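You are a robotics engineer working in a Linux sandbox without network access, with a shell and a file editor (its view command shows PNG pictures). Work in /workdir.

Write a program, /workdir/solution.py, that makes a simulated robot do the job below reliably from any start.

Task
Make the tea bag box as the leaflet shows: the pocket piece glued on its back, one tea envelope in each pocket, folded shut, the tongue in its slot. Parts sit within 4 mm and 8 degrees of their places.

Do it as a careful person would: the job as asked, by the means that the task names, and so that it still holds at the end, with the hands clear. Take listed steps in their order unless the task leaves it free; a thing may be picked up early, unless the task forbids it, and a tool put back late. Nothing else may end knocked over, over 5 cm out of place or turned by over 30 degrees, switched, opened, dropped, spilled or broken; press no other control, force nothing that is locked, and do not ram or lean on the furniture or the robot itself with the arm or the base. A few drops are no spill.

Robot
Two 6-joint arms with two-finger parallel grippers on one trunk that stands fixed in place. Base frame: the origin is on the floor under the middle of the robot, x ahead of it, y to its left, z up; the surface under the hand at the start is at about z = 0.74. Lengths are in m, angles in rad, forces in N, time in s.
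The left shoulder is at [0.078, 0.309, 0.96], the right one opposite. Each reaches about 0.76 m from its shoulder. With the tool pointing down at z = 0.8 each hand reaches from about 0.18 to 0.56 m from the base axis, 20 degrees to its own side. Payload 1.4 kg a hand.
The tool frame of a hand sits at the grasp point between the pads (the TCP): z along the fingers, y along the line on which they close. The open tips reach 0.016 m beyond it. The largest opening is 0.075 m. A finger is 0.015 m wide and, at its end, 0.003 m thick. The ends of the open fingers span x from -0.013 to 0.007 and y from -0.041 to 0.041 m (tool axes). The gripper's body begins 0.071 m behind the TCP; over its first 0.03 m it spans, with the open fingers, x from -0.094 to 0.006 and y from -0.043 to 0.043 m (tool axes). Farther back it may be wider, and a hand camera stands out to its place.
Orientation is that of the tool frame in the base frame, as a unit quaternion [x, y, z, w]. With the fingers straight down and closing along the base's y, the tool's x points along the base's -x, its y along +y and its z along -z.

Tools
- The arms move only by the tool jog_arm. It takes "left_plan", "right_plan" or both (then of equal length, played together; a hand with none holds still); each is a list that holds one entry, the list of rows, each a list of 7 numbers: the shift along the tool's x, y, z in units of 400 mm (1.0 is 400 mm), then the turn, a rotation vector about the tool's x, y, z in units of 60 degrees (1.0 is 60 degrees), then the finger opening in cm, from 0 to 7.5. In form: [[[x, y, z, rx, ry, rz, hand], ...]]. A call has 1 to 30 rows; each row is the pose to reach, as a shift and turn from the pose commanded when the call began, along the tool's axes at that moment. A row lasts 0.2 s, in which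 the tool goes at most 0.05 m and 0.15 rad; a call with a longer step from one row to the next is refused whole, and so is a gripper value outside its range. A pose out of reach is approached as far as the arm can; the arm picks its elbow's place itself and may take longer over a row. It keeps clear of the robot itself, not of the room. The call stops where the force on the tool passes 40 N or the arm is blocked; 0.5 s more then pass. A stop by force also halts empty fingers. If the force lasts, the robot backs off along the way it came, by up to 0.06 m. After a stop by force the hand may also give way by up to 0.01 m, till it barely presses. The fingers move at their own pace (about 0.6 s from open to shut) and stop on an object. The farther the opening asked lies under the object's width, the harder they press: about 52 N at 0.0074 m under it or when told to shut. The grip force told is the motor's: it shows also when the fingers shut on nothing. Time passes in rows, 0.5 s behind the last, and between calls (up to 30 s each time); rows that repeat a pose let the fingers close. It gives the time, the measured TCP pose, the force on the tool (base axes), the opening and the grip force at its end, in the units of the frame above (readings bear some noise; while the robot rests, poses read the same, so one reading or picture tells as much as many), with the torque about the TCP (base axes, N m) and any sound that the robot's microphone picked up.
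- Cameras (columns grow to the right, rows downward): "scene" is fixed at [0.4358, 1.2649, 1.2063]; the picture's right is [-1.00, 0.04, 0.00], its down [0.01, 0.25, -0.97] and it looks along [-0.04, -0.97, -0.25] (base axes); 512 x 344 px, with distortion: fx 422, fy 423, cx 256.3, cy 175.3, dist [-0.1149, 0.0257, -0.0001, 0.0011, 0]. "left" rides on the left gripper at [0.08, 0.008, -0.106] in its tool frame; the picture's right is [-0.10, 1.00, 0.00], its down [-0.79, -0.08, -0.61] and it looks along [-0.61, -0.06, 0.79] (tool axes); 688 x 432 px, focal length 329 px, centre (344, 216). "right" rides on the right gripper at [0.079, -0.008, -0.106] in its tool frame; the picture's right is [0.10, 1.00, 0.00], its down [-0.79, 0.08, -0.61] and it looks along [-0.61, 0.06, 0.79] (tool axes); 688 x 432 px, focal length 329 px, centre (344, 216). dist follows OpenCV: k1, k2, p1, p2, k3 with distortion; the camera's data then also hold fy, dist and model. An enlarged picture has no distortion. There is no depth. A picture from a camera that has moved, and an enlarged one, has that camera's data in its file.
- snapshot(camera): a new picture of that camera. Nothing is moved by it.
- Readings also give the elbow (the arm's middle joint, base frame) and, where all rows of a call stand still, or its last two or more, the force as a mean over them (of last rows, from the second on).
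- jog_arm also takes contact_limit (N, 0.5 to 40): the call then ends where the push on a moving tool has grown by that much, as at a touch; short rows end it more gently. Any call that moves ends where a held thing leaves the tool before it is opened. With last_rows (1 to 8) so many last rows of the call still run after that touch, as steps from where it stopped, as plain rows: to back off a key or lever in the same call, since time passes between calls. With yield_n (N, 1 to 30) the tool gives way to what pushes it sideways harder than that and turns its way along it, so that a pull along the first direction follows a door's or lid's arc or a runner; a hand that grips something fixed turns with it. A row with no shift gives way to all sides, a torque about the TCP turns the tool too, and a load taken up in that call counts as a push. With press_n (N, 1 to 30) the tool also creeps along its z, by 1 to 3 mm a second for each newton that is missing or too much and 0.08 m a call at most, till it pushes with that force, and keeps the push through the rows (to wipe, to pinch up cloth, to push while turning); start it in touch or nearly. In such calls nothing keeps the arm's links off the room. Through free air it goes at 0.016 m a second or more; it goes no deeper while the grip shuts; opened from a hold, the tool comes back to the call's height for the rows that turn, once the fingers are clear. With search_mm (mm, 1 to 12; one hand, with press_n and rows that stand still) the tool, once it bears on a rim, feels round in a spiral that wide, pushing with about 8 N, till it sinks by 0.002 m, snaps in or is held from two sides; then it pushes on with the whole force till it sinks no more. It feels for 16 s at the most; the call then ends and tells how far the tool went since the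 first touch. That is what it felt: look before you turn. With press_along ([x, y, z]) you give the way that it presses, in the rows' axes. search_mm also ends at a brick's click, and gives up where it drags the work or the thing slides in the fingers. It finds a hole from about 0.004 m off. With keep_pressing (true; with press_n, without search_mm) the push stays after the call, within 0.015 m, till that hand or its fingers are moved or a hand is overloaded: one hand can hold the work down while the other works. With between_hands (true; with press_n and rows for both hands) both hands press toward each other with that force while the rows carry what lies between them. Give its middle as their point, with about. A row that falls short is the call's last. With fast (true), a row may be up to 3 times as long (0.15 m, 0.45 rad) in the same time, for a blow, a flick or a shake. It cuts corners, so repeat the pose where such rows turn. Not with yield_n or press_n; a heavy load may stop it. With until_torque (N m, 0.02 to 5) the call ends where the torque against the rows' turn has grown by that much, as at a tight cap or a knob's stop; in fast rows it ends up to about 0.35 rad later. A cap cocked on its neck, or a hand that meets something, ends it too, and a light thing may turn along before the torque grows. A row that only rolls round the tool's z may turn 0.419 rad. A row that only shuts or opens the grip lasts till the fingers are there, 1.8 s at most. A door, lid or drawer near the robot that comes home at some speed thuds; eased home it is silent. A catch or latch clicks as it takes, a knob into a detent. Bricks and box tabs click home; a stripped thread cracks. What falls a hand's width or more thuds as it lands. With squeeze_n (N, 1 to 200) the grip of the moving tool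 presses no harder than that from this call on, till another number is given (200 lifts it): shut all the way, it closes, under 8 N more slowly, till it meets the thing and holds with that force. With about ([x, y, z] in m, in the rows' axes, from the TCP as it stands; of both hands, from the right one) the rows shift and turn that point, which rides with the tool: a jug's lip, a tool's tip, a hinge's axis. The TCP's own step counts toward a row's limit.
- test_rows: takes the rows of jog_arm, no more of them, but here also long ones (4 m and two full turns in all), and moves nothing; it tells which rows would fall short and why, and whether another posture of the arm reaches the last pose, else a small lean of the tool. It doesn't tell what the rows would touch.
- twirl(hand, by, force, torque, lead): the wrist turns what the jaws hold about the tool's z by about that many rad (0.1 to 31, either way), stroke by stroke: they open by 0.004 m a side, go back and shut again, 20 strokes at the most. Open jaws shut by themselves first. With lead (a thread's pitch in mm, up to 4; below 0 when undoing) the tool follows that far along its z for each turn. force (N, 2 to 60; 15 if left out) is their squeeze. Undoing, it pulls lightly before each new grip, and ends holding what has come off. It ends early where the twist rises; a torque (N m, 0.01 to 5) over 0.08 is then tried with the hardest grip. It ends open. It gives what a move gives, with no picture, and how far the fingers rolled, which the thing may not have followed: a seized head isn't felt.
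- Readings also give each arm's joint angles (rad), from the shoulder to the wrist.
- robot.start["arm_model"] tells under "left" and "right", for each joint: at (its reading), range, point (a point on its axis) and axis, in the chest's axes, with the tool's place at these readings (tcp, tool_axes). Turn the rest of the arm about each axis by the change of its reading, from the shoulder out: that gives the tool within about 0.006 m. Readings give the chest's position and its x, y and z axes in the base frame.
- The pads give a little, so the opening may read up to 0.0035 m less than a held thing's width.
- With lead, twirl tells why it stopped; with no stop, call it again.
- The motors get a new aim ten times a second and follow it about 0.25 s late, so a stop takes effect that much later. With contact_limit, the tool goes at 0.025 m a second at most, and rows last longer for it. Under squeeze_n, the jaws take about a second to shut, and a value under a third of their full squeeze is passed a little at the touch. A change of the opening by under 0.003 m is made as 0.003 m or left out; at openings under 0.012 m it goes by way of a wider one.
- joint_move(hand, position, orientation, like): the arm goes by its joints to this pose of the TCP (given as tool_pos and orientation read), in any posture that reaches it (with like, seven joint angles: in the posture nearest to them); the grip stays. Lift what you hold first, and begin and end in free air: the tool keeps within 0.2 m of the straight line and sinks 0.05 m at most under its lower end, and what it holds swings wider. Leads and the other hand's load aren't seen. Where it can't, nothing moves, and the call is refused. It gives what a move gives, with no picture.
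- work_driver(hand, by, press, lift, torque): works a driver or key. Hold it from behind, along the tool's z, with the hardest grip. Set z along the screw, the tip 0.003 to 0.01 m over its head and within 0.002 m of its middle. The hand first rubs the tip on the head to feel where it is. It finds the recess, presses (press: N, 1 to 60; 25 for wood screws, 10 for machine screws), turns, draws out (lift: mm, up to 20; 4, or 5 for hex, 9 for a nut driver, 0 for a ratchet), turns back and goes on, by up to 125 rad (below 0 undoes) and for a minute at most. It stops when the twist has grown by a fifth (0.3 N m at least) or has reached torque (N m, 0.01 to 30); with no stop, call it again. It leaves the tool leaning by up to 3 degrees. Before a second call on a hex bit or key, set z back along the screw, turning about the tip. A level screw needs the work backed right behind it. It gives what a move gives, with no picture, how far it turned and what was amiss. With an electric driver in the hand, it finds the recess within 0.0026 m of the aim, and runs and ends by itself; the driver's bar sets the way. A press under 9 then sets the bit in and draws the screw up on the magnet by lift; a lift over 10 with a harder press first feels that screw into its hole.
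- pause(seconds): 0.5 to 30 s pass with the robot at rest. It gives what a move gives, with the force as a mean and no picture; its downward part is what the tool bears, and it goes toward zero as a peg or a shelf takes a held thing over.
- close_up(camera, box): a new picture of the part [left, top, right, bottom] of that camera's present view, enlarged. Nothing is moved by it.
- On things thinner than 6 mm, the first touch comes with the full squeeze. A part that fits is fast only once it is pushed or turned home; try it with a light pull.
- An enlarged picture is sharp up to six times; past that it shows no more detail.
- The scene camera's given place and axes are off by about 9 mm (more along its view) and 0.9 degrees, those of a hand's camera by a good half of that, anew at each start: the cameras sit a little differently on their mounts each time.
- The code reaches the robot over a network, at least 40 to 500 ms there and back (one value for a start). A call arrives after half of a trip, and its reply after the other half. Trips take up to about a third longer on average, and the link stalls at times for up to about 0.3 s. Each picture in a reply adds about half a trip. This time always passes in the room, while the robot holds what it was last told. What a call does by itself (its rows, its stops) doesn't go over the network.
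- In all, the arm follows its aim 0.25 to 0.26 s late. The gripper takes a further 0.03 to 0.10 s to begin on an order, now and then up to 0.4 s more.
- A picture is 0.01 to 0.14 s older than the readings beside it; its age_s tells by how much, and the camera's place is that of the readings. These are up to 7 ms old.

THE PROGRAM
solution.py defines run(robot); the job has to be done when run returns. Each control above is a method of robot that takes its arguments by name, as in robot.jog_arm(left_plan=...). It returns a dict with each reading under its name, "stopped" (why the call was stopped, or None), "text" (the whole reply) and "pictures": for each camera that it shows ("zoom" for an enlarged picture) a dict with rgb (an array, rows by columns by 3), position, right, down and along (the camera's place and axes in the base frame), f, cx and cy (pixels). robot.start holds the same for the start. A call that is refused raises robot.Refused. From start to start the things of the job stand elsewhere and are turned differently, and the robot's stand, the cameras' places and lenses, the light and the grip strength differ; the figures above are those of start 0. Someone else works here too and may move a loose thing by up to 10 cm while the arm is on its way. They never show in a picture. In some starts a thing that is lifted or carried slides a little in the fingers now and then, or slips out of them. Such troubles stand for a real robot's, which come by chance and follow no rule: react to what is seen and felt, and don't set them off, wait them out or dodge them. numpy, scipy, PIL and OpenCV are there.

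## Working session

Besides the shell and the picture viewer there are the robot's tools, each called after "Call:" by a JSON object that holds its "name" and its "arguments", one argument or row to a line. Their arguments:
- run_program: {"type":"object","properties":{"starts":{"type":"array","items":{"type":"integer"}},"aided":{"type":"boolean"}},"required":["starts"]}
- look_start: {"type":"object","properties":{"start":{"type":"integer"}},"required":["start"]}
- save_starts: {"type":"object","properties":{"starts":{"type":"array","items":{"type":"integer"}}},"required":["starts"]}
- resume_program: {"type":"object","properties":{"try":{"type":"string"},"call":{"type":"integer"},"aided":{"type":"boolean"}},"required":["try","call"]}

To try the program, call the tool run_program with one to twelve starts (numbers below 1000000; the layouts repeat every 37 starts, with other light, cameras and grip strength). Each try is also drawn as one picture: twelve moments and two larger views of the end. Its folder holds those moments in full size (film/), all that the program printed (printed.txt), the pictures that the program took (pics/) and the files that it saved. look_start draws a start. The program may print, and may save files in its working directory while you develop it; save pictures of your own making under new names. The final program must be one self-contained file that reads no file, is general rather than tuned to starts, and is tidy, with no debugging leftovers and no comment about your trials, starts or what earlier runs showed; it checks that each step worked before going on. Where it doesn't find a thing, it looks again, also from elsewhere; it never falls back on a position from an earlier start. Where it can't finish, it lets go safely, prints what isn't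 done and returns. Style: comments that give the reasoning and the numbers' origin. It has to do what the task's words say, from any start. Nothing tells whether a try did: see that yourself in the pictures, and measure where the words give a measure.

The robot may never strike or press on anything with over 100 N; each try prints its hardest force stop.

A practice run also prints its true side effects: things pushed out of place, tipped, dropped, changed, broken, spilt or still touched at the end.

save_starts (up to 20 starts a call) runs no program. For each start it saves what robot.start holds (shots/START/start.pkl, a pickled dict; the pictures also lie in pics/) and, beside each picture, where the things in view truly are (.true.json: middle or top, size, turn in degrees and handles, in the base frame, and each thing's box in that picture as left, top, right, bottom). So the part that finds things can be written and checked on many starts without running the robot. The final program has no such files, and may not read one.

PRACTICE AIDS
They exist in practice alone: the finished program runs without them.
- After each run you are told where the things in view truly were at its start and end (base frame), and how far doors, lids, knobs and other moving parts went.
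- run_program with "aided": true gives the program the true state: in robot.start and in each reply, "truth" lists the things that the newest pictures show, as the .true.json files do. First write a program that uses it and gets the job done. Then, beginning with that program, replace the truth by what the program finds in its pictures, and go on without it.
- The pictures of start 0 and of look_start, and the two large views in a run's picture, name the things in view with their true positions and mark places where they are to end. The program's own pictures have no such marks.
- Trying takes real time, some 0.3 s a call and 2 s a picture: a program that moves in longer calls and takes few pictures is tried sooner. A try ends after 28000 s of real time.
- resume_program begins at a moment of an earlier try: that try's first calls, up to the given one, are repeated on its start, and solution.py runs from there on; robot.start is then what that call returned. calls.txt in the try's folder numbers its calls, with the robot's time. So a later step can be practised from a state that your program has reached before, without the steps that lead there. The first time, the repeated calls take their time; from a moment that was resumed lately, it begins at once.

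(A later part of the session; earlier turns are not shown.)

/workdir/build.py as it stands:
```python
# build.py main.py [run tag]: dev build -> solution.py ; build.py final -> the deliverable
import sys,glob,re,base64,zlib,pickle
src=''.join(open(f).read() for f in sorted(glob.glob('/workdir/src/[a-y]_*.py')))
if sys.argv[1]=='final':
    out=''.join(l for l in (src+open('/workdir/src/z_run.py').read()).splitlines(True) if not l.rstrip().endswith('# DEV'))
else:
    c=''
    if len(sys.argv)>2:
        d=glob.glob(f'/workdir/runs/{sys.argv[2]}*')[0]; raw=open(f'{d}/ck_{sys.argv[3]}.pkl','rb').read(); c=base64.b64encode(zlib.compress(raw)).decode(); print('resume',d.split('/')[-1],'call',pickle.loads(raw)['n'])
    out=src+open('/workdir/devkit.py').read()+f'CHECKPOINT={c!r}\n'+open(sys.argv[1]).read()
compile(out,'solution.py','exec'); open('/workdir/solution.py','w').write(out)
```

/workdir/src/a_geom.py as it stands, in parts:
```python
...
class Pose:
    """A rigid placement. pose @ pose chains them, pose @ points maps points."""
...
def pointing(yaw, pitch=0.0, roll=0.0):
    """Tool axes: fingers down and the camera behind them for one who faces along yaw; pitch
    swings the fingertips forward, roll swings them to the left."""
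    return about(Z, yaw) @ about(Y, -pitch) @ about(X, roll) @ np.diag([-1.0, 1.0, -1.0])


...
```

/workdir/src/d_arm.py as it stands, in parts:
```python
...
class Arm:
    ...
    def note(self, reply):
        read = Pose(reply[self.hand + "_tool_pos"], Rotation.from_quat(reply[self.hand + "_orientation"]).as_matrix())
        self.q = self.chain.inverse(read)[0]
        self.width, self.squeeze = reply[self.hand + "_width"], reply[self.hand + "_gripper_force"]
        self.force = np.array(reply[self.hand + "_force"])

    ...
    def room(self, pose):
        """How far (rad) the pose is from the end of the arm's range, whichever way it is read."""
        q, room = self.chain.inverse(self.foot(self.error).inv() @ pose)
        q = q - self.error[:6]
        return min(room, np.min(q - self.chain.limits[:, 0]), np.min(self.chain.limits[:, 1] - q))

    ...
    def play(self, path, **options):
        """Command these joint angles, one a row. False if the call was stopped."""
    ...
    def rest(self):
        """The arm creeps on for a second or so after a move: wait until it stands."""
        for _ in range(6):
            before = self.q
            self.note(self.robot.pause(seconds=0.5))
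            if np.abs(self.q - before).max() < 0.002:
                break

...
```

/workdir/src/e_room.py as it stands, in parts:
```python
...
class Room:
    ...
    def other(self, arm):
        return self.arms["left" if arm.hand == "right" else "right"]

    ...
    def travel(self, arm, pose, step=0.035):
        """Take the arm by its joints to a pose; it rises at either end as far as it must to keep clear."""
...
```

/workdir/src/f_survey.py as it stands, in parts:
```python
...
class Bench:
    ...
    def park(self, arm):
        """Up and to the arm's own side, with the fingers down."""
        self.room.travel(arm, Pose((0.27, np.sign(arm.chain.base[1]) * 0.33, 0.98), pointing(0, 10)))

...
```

Call:
{"name": "run_program", "arguments": {
  "starts": [0,9,3],
  "aided": true
}}

```text
start 0: the program ran to its end; ended at 396 s after 304 calls; force stops 0; side effects: none; picture: runs/023_start0/film.png
truly, at the start (base frame, m): tea bag box middle [0.435, 0.03, 0.741], turned 63.0 degrees; pleated pocket piece middle [0.379, 0.334, 0.792], turned -93.0 degrees; tea envelope middle [0.486, -0.25, 0.782], turned -110.0 degrees; tea envelope middle [0.318, -0.187, 0.782], turned -110.0 degrees; tea envelope middle [0.402, -0.218, 0.782], turned -110.0 degrees; sachet board middle [0.402, -0.218, 0.753], turned -110.0 degrees; tea bag box bottom middle [0.493, 0.001, 0.741], turned to 0.0 degrees (shut 90.0, open 0.0); tea bag box top middle [0.376, 0.06, 0.741], turned to 0.0 degrees (shut 90.0, open 0.0); craft glue middle [0.521, 0.326, 0.814], turned -93.0 degrees; glue board middle [0.436, 0.331, 0.765], turned -93.0 degrees; tea bag box front middle [0.549, -0.028, 0.741], turned to 0.0 degrees (shut 90.0, open 0.0); tea bag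 box flap middle [0.345, 0.075, 0.741], turned to 0.0 degrees (shut 90.0, open 0.0); tea bag box tongue middle [0.327, 0.084, 0.741], turned to 0.0 degrees (shut 90.0, open 0.0); tea towel middle [0.576, 0.567, 0.761], its own corners [[0.457, 0.638, 0.747], [0.457, 0.482, 0.759], [0.693, 0.496, 0.747], [0.693, 0.637, 0.747]], 32% lying open; linen tray middle [0.575, 0.565, 0.76], turned -90.0 degrees; leaflet middle [0.764, -0.067, 0.873], turned -110.0 degrees
truly, at the end (base frame, m): tea bag box middle [0.435, 0.03, 0.741], turned 63.0 degrees; pleated pocket piece middle [0.379, 0.334, 0.792], turned -93.0 degrees; tea envelope middle [0.486, -0.25, 0.782], turned -110.0 degrees; tea envelope middle [0.318, -0.187, 0.782], turned -110.0 degrees; tea envelope middle [0.402, -0.218, 0.782], turned -110.0 degrees; tea bag box top middle [0.376, 0.06, 0.741], turned to 0.0 degrees (shut 90.0, open 0.0); tea bag box flap middle [0.345, 0.075, 0.741], turned to 0.0 degrees (shut 90.0, open 0.0); tea bag box tongue middle [0.327, 0.084, 0.741], turned to 0.0 degrees (shut 90.0, open 0.0); tea bag box bottom middle [0.493, 0.001, 0.741], turned to 0.0 degrees (shut 90.0, open 0.0); sachet board middle [0.402, -0.218, 0.753], turned -110.0 degrees; tea bag box front middle [0.549, -0.028, 0.741], turned to 0.0 degrees (shut 90.0, open 0.0); glue board middle [0.436, 0.331, 0.765], turned -93.0 degrees; craft glue middle [0.521, 0.326, 0.814], turned -93.0 degrees; leaflet middle [0.764, -0.067, 0.873], turned -110.0 degrees
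truly, parts that move: tea bag box bottom turns from 90 (shut) to 0 (open) degrees: 0 at the start, 0 to 0 on the way, 0 at the end; tea bag box top turns from 90 (shut) to 0 (open) degrees: 0 at the start, 0 to 0 on the way, 0 at the end; tea bag box front turns from 90 (shut) to 0 (open) degrees: 0 at the start, 0 to 0 on the way, 0 at the end; tea bag box flap turns from 90 (shut) to 0 (open) degrees: 0 at the start, 0 to 0 on the way, 0 at the end; tea bag box tongue turns from 90 (shut) to 0 (open) degrees: 0 at the start, 0 to 0 on the way, 0 at the end

start 9: the program ran to its end; ended at 388 s after 322 calls; force stops 0; side effects: none; picture: runs/023_start9/film.png
truly, at the start (base frame, m): tea bag box middle [0.388, -0.107, 0.741], turned -68.0 degrees; pleated pocket piece middle [0.327, 0.202, 0.792], turned -71.0 degrees; tea envelope middle [0.475, -0.322, 0.782], turned -82.0 degrees; tea envelope middle [0.296, -0.346, 0.782], turned -82.0 degrees; tea envelope middle [0.386, -0.334, 0.782], turned -82.0 degrees; glue board middle [0.381, 0.22, 0.765], turned -71.0 degrees; sachet board middle [0.386, -0.334, 0.753], turned -82.0 degrees; craft glue middle [0.462, 0.247, 0.814], turned -71.0 degrees; tea bag box front middle [0.268, -0.155, 0.741], turned to 0.0 degrees (shut 90.0, open 0.0); tea bag box bottom middle [0.327, -0.131, 0.741], turned to 0.0 degrees (shut 90.0, open 0.0); tea bag box top middle [0.449, -0.082, 0.741], turned to 0.0 degrees (shut 90.0, open 0.0); tea bag box flap middle [0.481, -0.069, 0.741], turned to 0.0 degrees (shut 90.0, open 0.0); linen tray middle [0.575, 0.465, 0.76], turned -90.0 degrees; tea towel middle [0.576, 0.467, 0.761], its own corners [[0.457, 0.538, 0.747], [0.457, 0.382,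 0.759], [0.693, 0.396, 0.747], [0.693, 0.537, 0.747]], 32% lying open; tea bag box tongue middle [0.499, -0.062, 0.741], turned to 0.0 degrees (shut 90.0, open 0.0)
truly, at the end (base frame, m): tea bag box middle [0.388, -0.107, 0.741], turned -68.0 degrees; pleated pocket piece middle [0.327, 0.202, 0.792], turned -71.0 degrees; tea envelope middle [0.475, -0.322, 0.782], turned -82.0 degrees; tea envelope middle [0.296, -0.346, 0.782], turned -82.0 degrees; tea envelope middle [0.386, -0.334, 0.782], turned -82.0 degrees; glue board middle [0.381, 0.22, 0.765], turned -71.0 degrees; tea bag box top middle [0.449, -0.082, 0.741], turned to 0.0 degrees (shut 90.0, open 0.0); tea bag box flap middle [0.481, -0.069, 0.741], turned to 0.0 degrees (shut 90.0, open 0.0); tea bag box bottom middle [0.327, -0.131, 0.741], turned to 0.0 degrees (shut 90.0, open 0.0); craft glue middle [0.462, 0.247, 0.814], turned -71.0 degrees; tea bag box tongue middle [0.499, -0.062, 0.741], turned to 0.0 degrees (shut 90.0, open 0.0); tea bag box front middle [0.268, -0.155, 0.741], turned to 0.0 degrees (shut 90.0, open 0.0); sachet board middle [0.386, -0.334, 0.753], turned -82.0 degrees; leaflet middle [0.672, -0.036, 0.873], turned -94.0 degrees
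truly, parts that move: tea bag box front turns from 90 (shut) to 0 (open) degrees: 0 at the start, 0 to 0 on the way, 0 at the end; tea bag box bottom turns from 90 (shut) to 0 (open) degrees: 0 at the start, 0 to 0 on the way, 0 at the end; tea bag box top turns from 90 (shut) to 0 (open) degrees: 0 at the start, 0 to 0 on the way, 0 at the end; tea bag box flap turns from 90 (shut) to 0 (open) degrees: 0 at the start, 0 to 0 on the way, 0 at the end; tea bag box tongue turns from 90 (shut) to 0 (open) degrees: 0 at the start, 0 to 0 on the way, 0 at the end

start 3: the program ran to its end; ended at 474 s after 337 calls; force stops 0; side effects: none; picture: runs/023_start3/film.png
truly, at the start (base frame, m): tea bag box middle [0.497, 0.048, 0.741], turned -164.0 degrees; pleated pocket piece middle [0.431, 0.317, 0.792], turned -71.0 degrees; tea envelope middle [0.573, -0.21, 0.782], turned -97.0 degrees; tea envelope middle [0.395, -0.188, 0.782], turned -97.0 degrees; tea envelope middle [0.484, -0.199, 0.782], turned -97.0 degrees; sachet board middle [0.484, -0.199, 0.753], turned -97.0 degrees; tea bag box front middle [0.462, 0.172, 0.741], turned to 0.0 degrees (shut 90.0, open 0.0); tea bag box bottom middle [0.479, 0.111, 0.741], turned to 0.0 degrees (shut 90.0, open 0.0); tea bag box tongue middle [0.53, -0.068, 0.741], turned to 0.0 degrees (shut 90.0, open 0.0); tea bag box flap middle [0.524, -0.049, 0.741], turned to 0.0 degrees (shut 90.0, open 0.0); tea bag box top middle [0.515, -0.015, 0.741], turned to 0.0 degrees (shut 90.0, open 0.0); glue board middle [0.486, 0.335, 0.765], turned -71.0 degrees; craft glue middle [0.566, 0.362, 0.814], turned -71.0 degrees
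truly, at the end (base frame, m): tea bag box middle [0.497, 0.048, 0.741], turned -164.0 degrees; pleated pocket piece middle [0.431, 0.317, 0.792], turned -71.0 degrees; tea envelope middle [0.573, -0.21, 0.782], turned -97.0 degrees; tea envelope middle [0.395, -0.188, 0.782], turned -97.0 degrees; tea envelope middle [0.484, -0.199, 0.782], turned -97.0 degrees; tea bag box bottom middle [0.479, 0.111, 0.741], turned to 0.0 degrees (shut 90.0, open 0.0); tea bag box front middle [0.462, 0.172, 0.741], turned to 0.0 degrees (shut 90.0, open 0.0); tea bag box top middle [0.515, -0.015, 0.741], turned to 0.0 degrees (shut 90.0, open 0.0); tea bag box flap middle [0.524, -0.049, 0.741], turned to 0.0 degrees (shut 90.0, open 0.0); tea bag box tongue middle [0.53, -0.068, 0.741], turned to 0.0 degrees (shut 90.0, open 0.0); sachet board middle [0.484, -0.199, 0.753], turned -97.0 degrees; glue board middle [0.486, 0.335, 0.765], turned -71.0 degrees; craft glue middle [0.566, 0.362, 0.814], turned -71.0 degrees
truly, parts that move: tea bag box front turns from 90 (shut) to 0 (open) degrees: 0 at the start, 0 to 0 on the way, 0 at the end; tea bag box bottom turns from 90 (shut) to 0 (open) degrees: 0 at the start, 0 to 0 on the way, 0 at the end; tea bag box tongue turns from 90 (shut) to 0 (open) degrees: 0 at the start, 0 to 0 on the way, 0 at the end; tea bag box flap turns from 90 (shut) to 0 (open) degrees: 0 at the start, 0 to 0 on the way, 0 at the end; tea bag box top turns from 90 (shut) to 0 (open) degrees: 0 at the start, 0 to 0 on the way, 0 at the end
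```

```bash
cd /workdir && for s in 0 9 3; do grep -v 'spot\|view' runs/023_start$s/out.txt; done
```

```text
#100 t162 calibrated ([432.4  32.8 741.5] mm, [  0.    0.  -26.6] deg) [0.97 0.87 0.91 0.89 1. 0.92 0.99 0.87 1. 0.97 0.99 0.95 0.41 0.95 0.17 0.97 0.96 0.99 1. 0.95 0.98 0.85 0.92 0.98] 0.2157
#100 t162    left [ 0.01 0.6 -0.44 0.34 -0.3 -2.43] [ -2.32 2.34 2.08 9.72 -15.12] [ 4.36 -3.14 -1.83] [ 0.2 -0.22 0.21]
#100 t162    right [-0.07 0.16 0.41 -0.98 -2.06 2.25] [ -1.44 -6.95 -4.51 7.51 -17.93] [-2.96 -0.92 -4.39] [0.12 0.43 0.02]
#117 t188 {'box': ([432.4  32.8 741.5] mm, [  0.    0.  -26.6] deg), 'piece': ([398.8 340.  786.8] mm, [-125.5    4.7  125.5] deg), 'bottle': ([516.1 330.7 764.2] mm, [0.2 0.6 1. ] deg), 'green': ([ 487.3 -247.5  777.9] mm, [-115.2   23.5  115. ] deg), 'yellow': ([ 315.5 -185.9  777.8] mm, [-115.3   21.3  116.7] deg), 'purple': ([ 398.8 -217.3  779.5] mm, [ 16.7  88.8 -16. ] deg)}
#117 t188 box=[435.  30. 741.]/63.0/0 piece=[379. 334. 792.]/-93.0/90 envelope=[ 486. -250.  782.]/-110.0/90 envelope=[ 318. -187.  782.]/-110.0/90 envelope=[ 402. -218.  782.]/-110.0/90 glue=[521. 326. 814.]/-93.0/0
#117 t188 == checkpoint cal
#145 t220 right [ 0.28 -0.08 0.76] 4:4.7/0 2:2.5/0 1:1.3/1 0:-0.2/-0 -1:-0.4/-0 -2:-1.2/-1 -3:-2.4/2 -5:-2.8/6 -3:-2.5/3 -1:-2.2/-1 1:-0.9/-2 3:0.7/-2
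#177 t254 right [ 0.43 -0.04 0.76] 4:5.4/0 2:3.9/0 1:2.7/0 0:2.4/-0 -1:0.9/-0 -2:0.7/-1 -3:-0.4/-1 -5:-1.8/3 -3:-1.4/0 -1:-1.0/-1 1:-0.7/-1 3:0.3/-2
#204 t284 right [ 0.34 -0.04 0.76] 4:6.4/0 2:5.0/-1 1:3.5/-1 0:2.8/-0 -1:1.4/-1 -2:0.3/0 -3:-0.9/0 -5:-2.1/2 -3:-1.8/2 -1:-1.3/-2 1:-0.2/-2 3:2.2/-2
#239 t326 left [ 0.28 -0.08 0.76] 4:5.1/0 2:2.3/-0 1:1.9/-0 0:0.8/1 -1:0.0/1 -2:-0.2/3 -3:-0.4/4 -5:-1.1/6 -3:-0.7/5 -1:-0.1/2 1:0.3/0 3:0.8/-2
#270 t359 left [0.43 0.2 0.76] 4:6.2/0 2:3.3/-0 1:2.5/-1 0:1.7/1 -1:1.5/3 -2:1.3/4 -3:1.1/6 -5:0.8/9 -3:1.3/6 -1:1.5/3 1:1.8/1 3:2.2/-2
#303 t394 left [ 0.34 -0.04 0.76] 4:5.7/0 2:3.1/2 1:1.9/1 0:1.8/1 -1:0.2/2 -2:-0.2/3 -3:-0.5/4 -5:-0.8/6 -3:-0.3/5 -1:-0.1/0 1:0.7/-0 3:1.2/-0
#304 t396 end cpu 17.9851
#104 t153 calibrated ([ 393.3 -107.8  741.5] mm, [  -0.    -0.  -158.3] deg) [0.96 0.99 0.99 0.99 0.97 0.93 1. 1. 0.57 1. 0.99 0.98 1. 0.78 1. 1. 0.76 0.98 0.77 0.96 1. 0.98 0.94 1. ] 0.1766
#104 t153    left [ 0.74 0.15 0.61 -5.9 3.45 6.05] [-12.26 4.1 -0.21 -14.85 -17.19] [-6.03 3.81 5.13] [-0.46 0.36 0.81]
#104 t153    right [ 0.07 0.16 0.62 0.06 -0.26 0.12] [ 10.98 -5.4 0.85 11.25 -10.18] [-3.43 0.77 5.98] [-0.58 0.21 0.17]
#129 t188 {'box': ([ 393.3 -107.8  741.5] mm, [  -0.    -0.  -158.3] deg), 'piece': ([355.3 209.8 780. ] mm, [ 117.3   18.1 -116.9] deg), 'bottle': ([471.2 246.2 759.1] mm, [-1.  -0.4  2.9] deg), 'yellow': ([ 301.4 -347.5  777.5] mm, [-6.4 92.5  6.2] deg), 'purple': ([ 396.  -335.6  775.7] mm, [-6.2 89.4  7.2] deg), 'green': ([ 477.5 -321.   780.5] mm, [ 124.     7.  -123.8] deg)}
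#129 t188 box=[ 388. -107.  741.]/-68.0/0 piece=[327. 202. 792.]/-71.0/90 envelope=[ 475. -322.  782.]/-82.0/90 envelope=[ 296. -346.  782.]/-82.0/90 envelope=[ 386. -334.  782.]/-82.0/90 glue=[462. 247. 814.]/-71.0/0
#129 t188 == checkpoint cal
#162 t223 right [ 0.28 -0.08 0.76] 4:8.1/0 2:3.9/-1 1:3.8/-1 0:2.8/2 -1:2.5/6 -2:2.3/7 -3:2.0/10 -5:1.2/17 -3:1.9/13 -1:2.1/8 1:2.4/4 3:2.9/-1
#197 t258 right [0.43 0. 0.76] 4:6.8/0 2:6.0/-1 1:5.1/0 0:3.9/-1 -1:3.2/-1 -2:2.4/-0 -3:1.9/2 -5:1.6/5 -3:2.0/4 -1:2.5/1 1:3.6/0 3:6.0/-1
#230 t290 right [0.34 0.04 0.76] 4:7.4/0 2:4.8/-2 1:3.8/-0 0:3.5/1 -1:3.5/1 -2:3.1/3 -3:3.0/5 -5:2.4/8 -3:2.6/6 -1:3.0/3 1:3.7/1 3:4.1/-2
#263 t328 left [ 0.28 -0.08 0.76] 4:3.5/0 2:1.5/1 1:0.3/1 0:-0.8/3 -1:-1.0/4 -2:-1.2/6 -3:-1.0/9 -5:-1.1/9 -3:-1.1/7 -1:-0.8/4 1:-0.5/3 3:-0.2/0
#292 t357 left [0.43 0.12 0.76] 4:6.8/0 2:4.8/-0 1:3.5/-0 0:1.9/-0 -1:0.4/1 -2:-0.8/1 -3:-1.6/1 -5:-2.1/3 -3:-1.9/2 -1:-1.5/-0 1:-1.0/-2 3:1.3/-2
#321 t387 left [0.34 0.08 0.76] 4:5.9/0 2:4.4/-1 1:2.7/-1 0:1.6/-1 -1:0.4/-1 -2:-0.9/-1 -3:-1.6/1 -5:-1.9/5 -3:-1.5/1 -1:-1.3/-2 1:-0.4/-2 3:1.7/-3
#322 t388 end cpu 23.4922
#111 t172 calibrated ([503.4  47.7 741.5] mm, [  0.    0.  105.9] deg) [0.97 0.9 0.98 0.96 0.97 0.92 0.96 0.91 0.83 1. 0.98 0.88 0.98 0.98 1. 1. 0.97 1. 0.94 0.94 1. 1. 0.97 0.88] 0.1362
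#111 t172    left [ 0.2 0.06 -0.36 -1.97 1.31 1.85] [ -5.4 -0.46 -5.54 2.35 -21.41] [ 6.47 3.6 -7.3 ] [0.36 0.42 0.78]
#111 t172    right [ 0.01 -1.15 -0.17 -0.03 0.63 -1.13] [ 2.56 -0.56 -6.95 -1.86 -1.93] [ 5.05 -1.56 -3.5 ] [ 0.17 -0.31 0.33]
#136 t216 {'box': ([503.4  47.7 741.5] mm, [  0.    0.  105.9] deg), 'piece': ([463.5 324.2 777.6] mm, [ 118.9   17.6 -116.7] deg), 'bottle': ([566.6 359.  763.4] mm, [0.1 0.2 4.9] deg), 'yellow': ([ 400.1 -189.   776.4] mm, [-123.4    7.2  123.6] deg), 'purple': ([ 492.3 -200.   777.6] mm, [-123.7    7.9  123.3] deg), 'green': ([ 623.1 -206.7  740. ] mm, [ 0.6  0.9 -5.1] deg)}
#136 t216 box=[497.  48. 741.]/-164.0/0 piece=[431. 317. 792.]/-71.0/90 envelope=[ 573. -210.  782.]/-97.0/90 envelope=[ 395. -188.  782.]/-97.0/90 envelope=[ 484. -199.  782.]/-97.0/90 glue=[566. 362. 814.]/-71.0/0
#136 t216 == checkpoint cal
#168 t258 right [ 0.28 -0.2 0.76] 4:4.8/0 2:2.5/1 1:2.1/0 0:0.6/-1 -1:0.2/0 -2:-1.3/0 -3:-2.5/-1 -5:-3.6/3 -3:-3.5/1 -1:-2.1/-2 1:-0.3/-1 3:2.0/-3
#207 t307 right [0.43 0. 0.76] 4:5.2/0 2:3.1/1 1:1.8/0 0:0.3/1 -1:0.0/-1 -2:-0.8/3 -3:-1.1/4 -5:-1.3/6 -3:-0.9/3 -1:-0.6/2 1:0.0/-0 3:0.8/-1
#235 t343 right [ 0.34 -0.08 0.76] 4:5.9/0 2:4.1/-1 1:2.8/-1 0:2.6/0 -1:0.7/-2 -2:0.3/-1 -3:-0.8/0 -5:-2.3/2 -3:-2.0/-1 -1:-1.6/-2 1:-0.0/-3 3:2.5/-3
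#270 t390 left [ 0.28 -0.12 0.76] 4:7.9/0 2:5.6/-0 1:3.6/-1 0:2.2/-2 -1:2.0/-1 -2:1.7/-0 -3:0.4/-0 -5:-0.9/0 -3:-0.8/-1 -1:0.2/-1 1:0.6/-1 3:2.6/-2
#305 t434 left [0.43 0.04 0.76] 4:4.7/0 2:3.2/-1 1:2.2/-0 0:-0.2/-3 -1:-0.4/-1 -2:-0.9/-1 -3:-1.9/-1 -5:-2.4/1 -3:-2.1/0 -1:-1.7/-1 1:-0.8/-2 3:-0.0/-3
#336 t473 left [0.34 0.04 0.76] 4:6.6/0 2:4.9/1 1:3.8/1 0:2.6/1 -1:1.1/2 -2:0.5/1 -3:-0.2/1 -5:-3.1/2 -3:-2.1/0 -1:-1.0/0 1:0.3/-1 3:2.3/-0
#337 t474 end cpu 23.5595
```

```bash
cd /workdir && cat > m2.py <<'E'
def main(job):
    for arm in (job.right,job.left):
        job.park(job.room.other(arm)); s=np.sign(arm.chain.base[1])
        for P in (Pose((.33,s*.1,.86),pointing(0)),Pose((.42,0,.86),pointing(-s*50,30))):
            job.room.travel(arm,P); q0=arm.command.copy(); arm.rest(); rows=[]
            for d,n in ((2,4),(0,4),(2,1),(0,1),(.3,1),(.6,1),(.9,1),(1.2,1),(1.5,1),(0,10)):
                a=arm.command; b=q0+np.radians(d)*np.array([1,1,-1,1,1,1]); arm.play([a+(b-a)*(i+1)/n for i in range(n)])
                o=np.degrees(arm.command-arm.q)*[1,1,-1,1,1,1]; arm.note(job.robot.pause(seconds=.5)); o1=np.degrees(arm.command-arm.q)*[1,1,-1,1,1,1]
                arm.note(job.robot.pause(seconds=3)); o2=np.degrees(arm.command-arm.q)*[1,1,-1,1,1,1]
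                if arm is job.right or d==2 or n==4: note(arm.hand[0],d,n,o,o1,o2)
E
python3 build.py m2.py 023_start0 cal
```

```text
resume 023_start0 call 117
```

Call:
{"name": "resume_program", "arguments": {
  "try": "023_start0",
  "call": 117
}}

```text
start 0: the program ran to its end; ended at 455 s after 133 calls; force stops 0; side effects: none; picture: runs/024_start0/film.png
truly, at the start (base frame, m): tea bag box middle [0.435, 0.03, 0.741], turned 63.0 degrees; pleated pocket piece middle [0.379, 0.334, 0.792], turned -93.0 degrees; tea envelope middle [0.486, -0.25, 0.782], turned -110.0 degrees; tea envelope middle [0.318, -0.187, 0.782], turned -110.0 degrees; tea envelope middle [0.402, -0.218, 0.782], turned -110.0 degrees; sachet board middle [0.402, -0.218, 0.753], turned -110.0 degrees; tea bag box bottom middle [0.493, 0.001, 0.741], turned to 0.0 degrees (shut 90.0, open 0.0); tea bag box top middle [0.376, 0.06, 0.741], turned to 0.0 degrees (shut 90.0, open 0.0); craft glue middle [0.521, 0.326, 0.814], turned -93.0 degrees; glue board middle [0.436, 0.331, 0.765], turned -93.0 degrees; tea bag box front middle [0.549, -0.028, 0.741], turned to 0.0 degrees (shut 90.0, open 0.0); tea bag box flap middle [0.345, 0.075, 0.741], turned to 0.0 degrees (shut 90.0, open 0.0); tea bag box tongue middle [0.327, 0.084, 0.741], turned to 0.0 degrees (shut 90.0, open 0.0); tea towel middle [0.576, 0.567, 0.761], its own corners [[0.457, 0.638, 0.747], [0.457, 0.482, 0.759], [0.693, 0.496, 0.747], [0.693, 0.637, 0.747]], 32% lying open; linen tray middle [0.575, 0.565, 0.76], turned -90.0 degrees; leaflet middle [0.764, -0.067, 0.873], turned -110.0 degrees
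truly, at the end (base frame, m): tea bag box middle [0.435, 0.03, 0.741], turned 63.0 degrees; pleated pocket piece middle [0.379, 0.334, 0.792], turned -93.0 degrees; tea envelope middle [0.486, -0.25, 0.782], turned -110.0 degrees; tea envelope middle [0.318, -0.187, 0.782], turned -110.0 degrees; tea envelope middle [0.402, -0.218, 0.782], turned -110.0 degrees; tea bag box bottom middle [0.493, 0.001, 0.741], turned to 0.0 degrees (shut 90.0, open 0.0); tea bag box top middle [0.376, 0.06, 0.741], turned to 0.0 degrees (shut 90.0, open 0.0); tea bag box flap middle [0.345, 0.075, 0.741], turned to 0.0 degrees (shut 90.0, open 0.0); tea bag box front middle [0.549, -0.028, 0.741], turned to 0.0 degrees (shut 90.0, open 0.0); tea bag box tongue middle [0.327, 0.084, 0.741], turned to 0.0 degrees (shut 90.0, open 0.0); sachet board middle [0.402, -0.218, 0.753], turned -110.0 degrees; leaflet middle [0.764, -0.067, 0.873], turned -110.0 degrees; craft glue middle [0.521, 0.326, 0.814], turned -93.0 degrees; glue board middle [0.436, 0.331, 0.765], turned -93.0 degrees
truly, parts that move: tea bag box bottom turns from 90 (shut) to 0 (open) degrees: 0 at the start, 0 to 0 on the way, 0 at the end; tea bag box top turns from 90 (shut) to 0 (open) degrees: 0 at the start, 0 to 0 on the way, 0 at the end; tea bag box front turns from 90 (shut) to 0 (open) degrees: 0 at the start, 0 to 0 on the way, 0 at the end; tea bag box flap turns from 90 (shut) to 0 (open) degrees: 0 at the start, 0 to 0 on the way, 0 at the end; tea bag box tongue turns from 90 (shut) to 0 (open) degrees: 0 at the start, 0 to 0 on the way, 0 at the end
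```

```bash
cd /workdir && cat runs/024*/out.txt
```

```text
#124 t201 r 2 4 [0.08 0.16 0.02 0.1 0.32 0.09] [0.07 0.17 0.06 0.13 0.32 0.08] [0.06 0.18 0.1 0.16 0.32 0.07]
#127 t207 r 0 4 [ 0. -0.3 -0.31 -0.35 -0.15 0.07] [ 0.02 -0.29 -0.29 -0.35 -0.15 0.08] [ 0.01 -0.27 -0.26 -0.34 -0.15 0.08]
#130 t213 r 2 1 [0.08 0.18 0.14 0.22 0.31 0.43] [0.07 0.16 0.12 0.21 0.31 0.42] [0.08 0.15 0.1 0.21 0.31 0.43]
#133 t219 r 0 1 [-0.13 0.03 0.18 0.18 -0.39 -0.4 ] [-0.1 0.05 0.22 0.2 -0.39 -0.37] [-0.11 0.07 0.24 0.2 -0.39 -0.38]
#136 t224 r 0.3 1 [ 0.11 0.18 0.21 0.1 -0.06 -0.06] [ 0.1 0.16 0.16 0.08 -0.06 -0.06] [ 0.1 0.13 0.12 0.07 -0.06 -0.06]
#139 t230 r 0.6 1 [-0.04 0.3 0.32 0.35 -0.01 0.03] [-0.05 0.3 0.29 0.32 -0.01 0.01] [-0.06 0.27 0.24 0.31 -0.01 0.01]
#142 t236 r 0.9 1 [ 0.01 -0.01 -0.07 -0.01 0.25 0.18] [ 0.01 -0.03 -0.12 -0.03 0.25 0.17] [-0.01 -0.06 -0.18 -0.06 0.25 0.27]
#145 t242 r 1.2 1 [ 0.03 -0.02 -0.15 -0.13 0.24 0.19] [ 0.03 0.09 -0.04 0.02 0.28 0.08] [ 0.04 0.05 -0.11 -0.01 0.28 0.08]
#148 t248 r 1.5 1 [0.09 0.22 0.19 0.2 0.46 0.36] [0.09 0.19 0.15 0.18 0.46 0.35] [0.08 0.18 0.13 0.18 0.46 0.34]
#151 t255 r 0 10 [-0.05 -0.26 -0.02 -0.17 -0.24 0.02] [-0.05 -0.26 -0.02 -0.17 -0.24 0.02] [-0.07 -0.26 -0.08 -0.23 -0.24 -0.01]
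#157 t267 r 2 4 [0.1 0.4 0.42 0.49 0.49 0.08] [0.1 0.39 0.43 0.51 0.49 0.08] [0.09 0.37 0.41 0.51 0.48 0.07]
#160 t273 r 0 4 [-0.06 -0.27 -0.21 -0.44 -0.19 -0.28] [-0.05 -0.26 -0.19 -0.43 -0.19 -0.27] [-0.05 -0.25 -0.2 -0.45 -0.19 -0.27]
#163 t279 r 2 1 [-0.03 0.17 0.09 0.08 0.17 0.03] [-0.01 0.18 0.07 0.06 0.18 0.04] [-0.01 0.16 0.01 0.02 0.18 0.04]
#166 t285 r 0 1 [-0.05 0.07 0.31 -0.06 -0.38 -0.35] [-0.05 0.1 0.37 -0.03 -0.38 -0.34] [-0.04 0.12 0.37 -0.04 -0.37 -0.34]
#169 t290 r 0.3 1 [-0.03 0.17 0.07 0.02 -0.18 -0.04] [-0.05 0.2 0.12 0.04 -0.19 -0.05] [-0.06 0.21 0.16 0.07 -0.19 -0.06]
#172 t296 r 0.6 1 [0.01 0.5 0.71 0.57 0.13 0.01] [ 0. 0.51 0.75 0.6 0.13 -0. ] [-0.03 0.42 0.62 0.42 0.04 -0. ]
#175 t302 r 0.9 1 [ 0.07 0.07 0.02 -0. 0.43 0.4 ] [ 0.06 0.06 -0. -0.01 0.42 0.39] [0.05 0.12 0.13 0.19 0.36 0.29]
#178 t308 r 1.2 1 [-0.04 0.13 0.15 0.31 0.15 0.18] [-0.05 0.12 0.13 0.3 0.15 0.17] [-0.05 0.1 0.07 0.26 0.15 0.17]
#181 t314 r 1.5 1 [0.04 0.23 0.23 0.24 0.38 0.07] [0.04 0.24 0.22 0.22 0.38 0.07] [0.02 0.19 0.15 0.2 0.38 0.06]
#184 t321 r 0 10 [-0.15 -0.48 -0.34 -0.4 -0.32 -0.23] [-0.14 -0.49 -0.38 -0.43 -0.32 -0.22] [-0.13 -0.49 -0.43 -0.48 -0.31 -0.22]
#190 t335 l 2 4 [0.06 0.24 0.22 0.33 0.16 0.19] [0.11 0.29 0.27 0.39 0.26 0.24] [0.09 0.25 0.21 0.37 0.26 0.22]
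#193 t341 l 0 4 [ 0.04 -0.1 0.05 -0.01 -0.09 -0.17] [ 0.07 -0.08 0.11 0.03 -0.09 -0.24] [ 0.07 -0.08 0.11 0.03 -0.09 -0.24]
#196 t347 l 2 1 [-0.01 0.07 -0.11 0. 0.14 0.23] [ 0.01 0.1 -0.1 0.06 0.23 0.25] [ 0.01 0.07 -0.14 0.04 0.23 0.25]
#223 t400 l 2 4 [-0.02 0.12 0.06 0.24 0.08 0.16] [0.02 0.14 0.07 0.27 0.21 0.16] [0.01 0.13 0.04 0.24 0.2 0.15]
#226 t407 l 0 4 [-0.07 -0.46 -0.46 -0.61 -0.21 -0.22] [-0.09 -0.35 -0.3 -0.45 -0.25 -0.23] [-0.08 -0.33 -0.29 -0.46 -0.25 -0.22]
#229 t412 l 2 1 [ 0.02 0.03 -0.15 0.05 0.28 0.3 ] [ 0.04 0.02 -0.16 0.07 0.42 0.39] [-0. -0.02 -0.27 -0.02 0.3 0.38]
#250 t455 end cpu 0.7764
```

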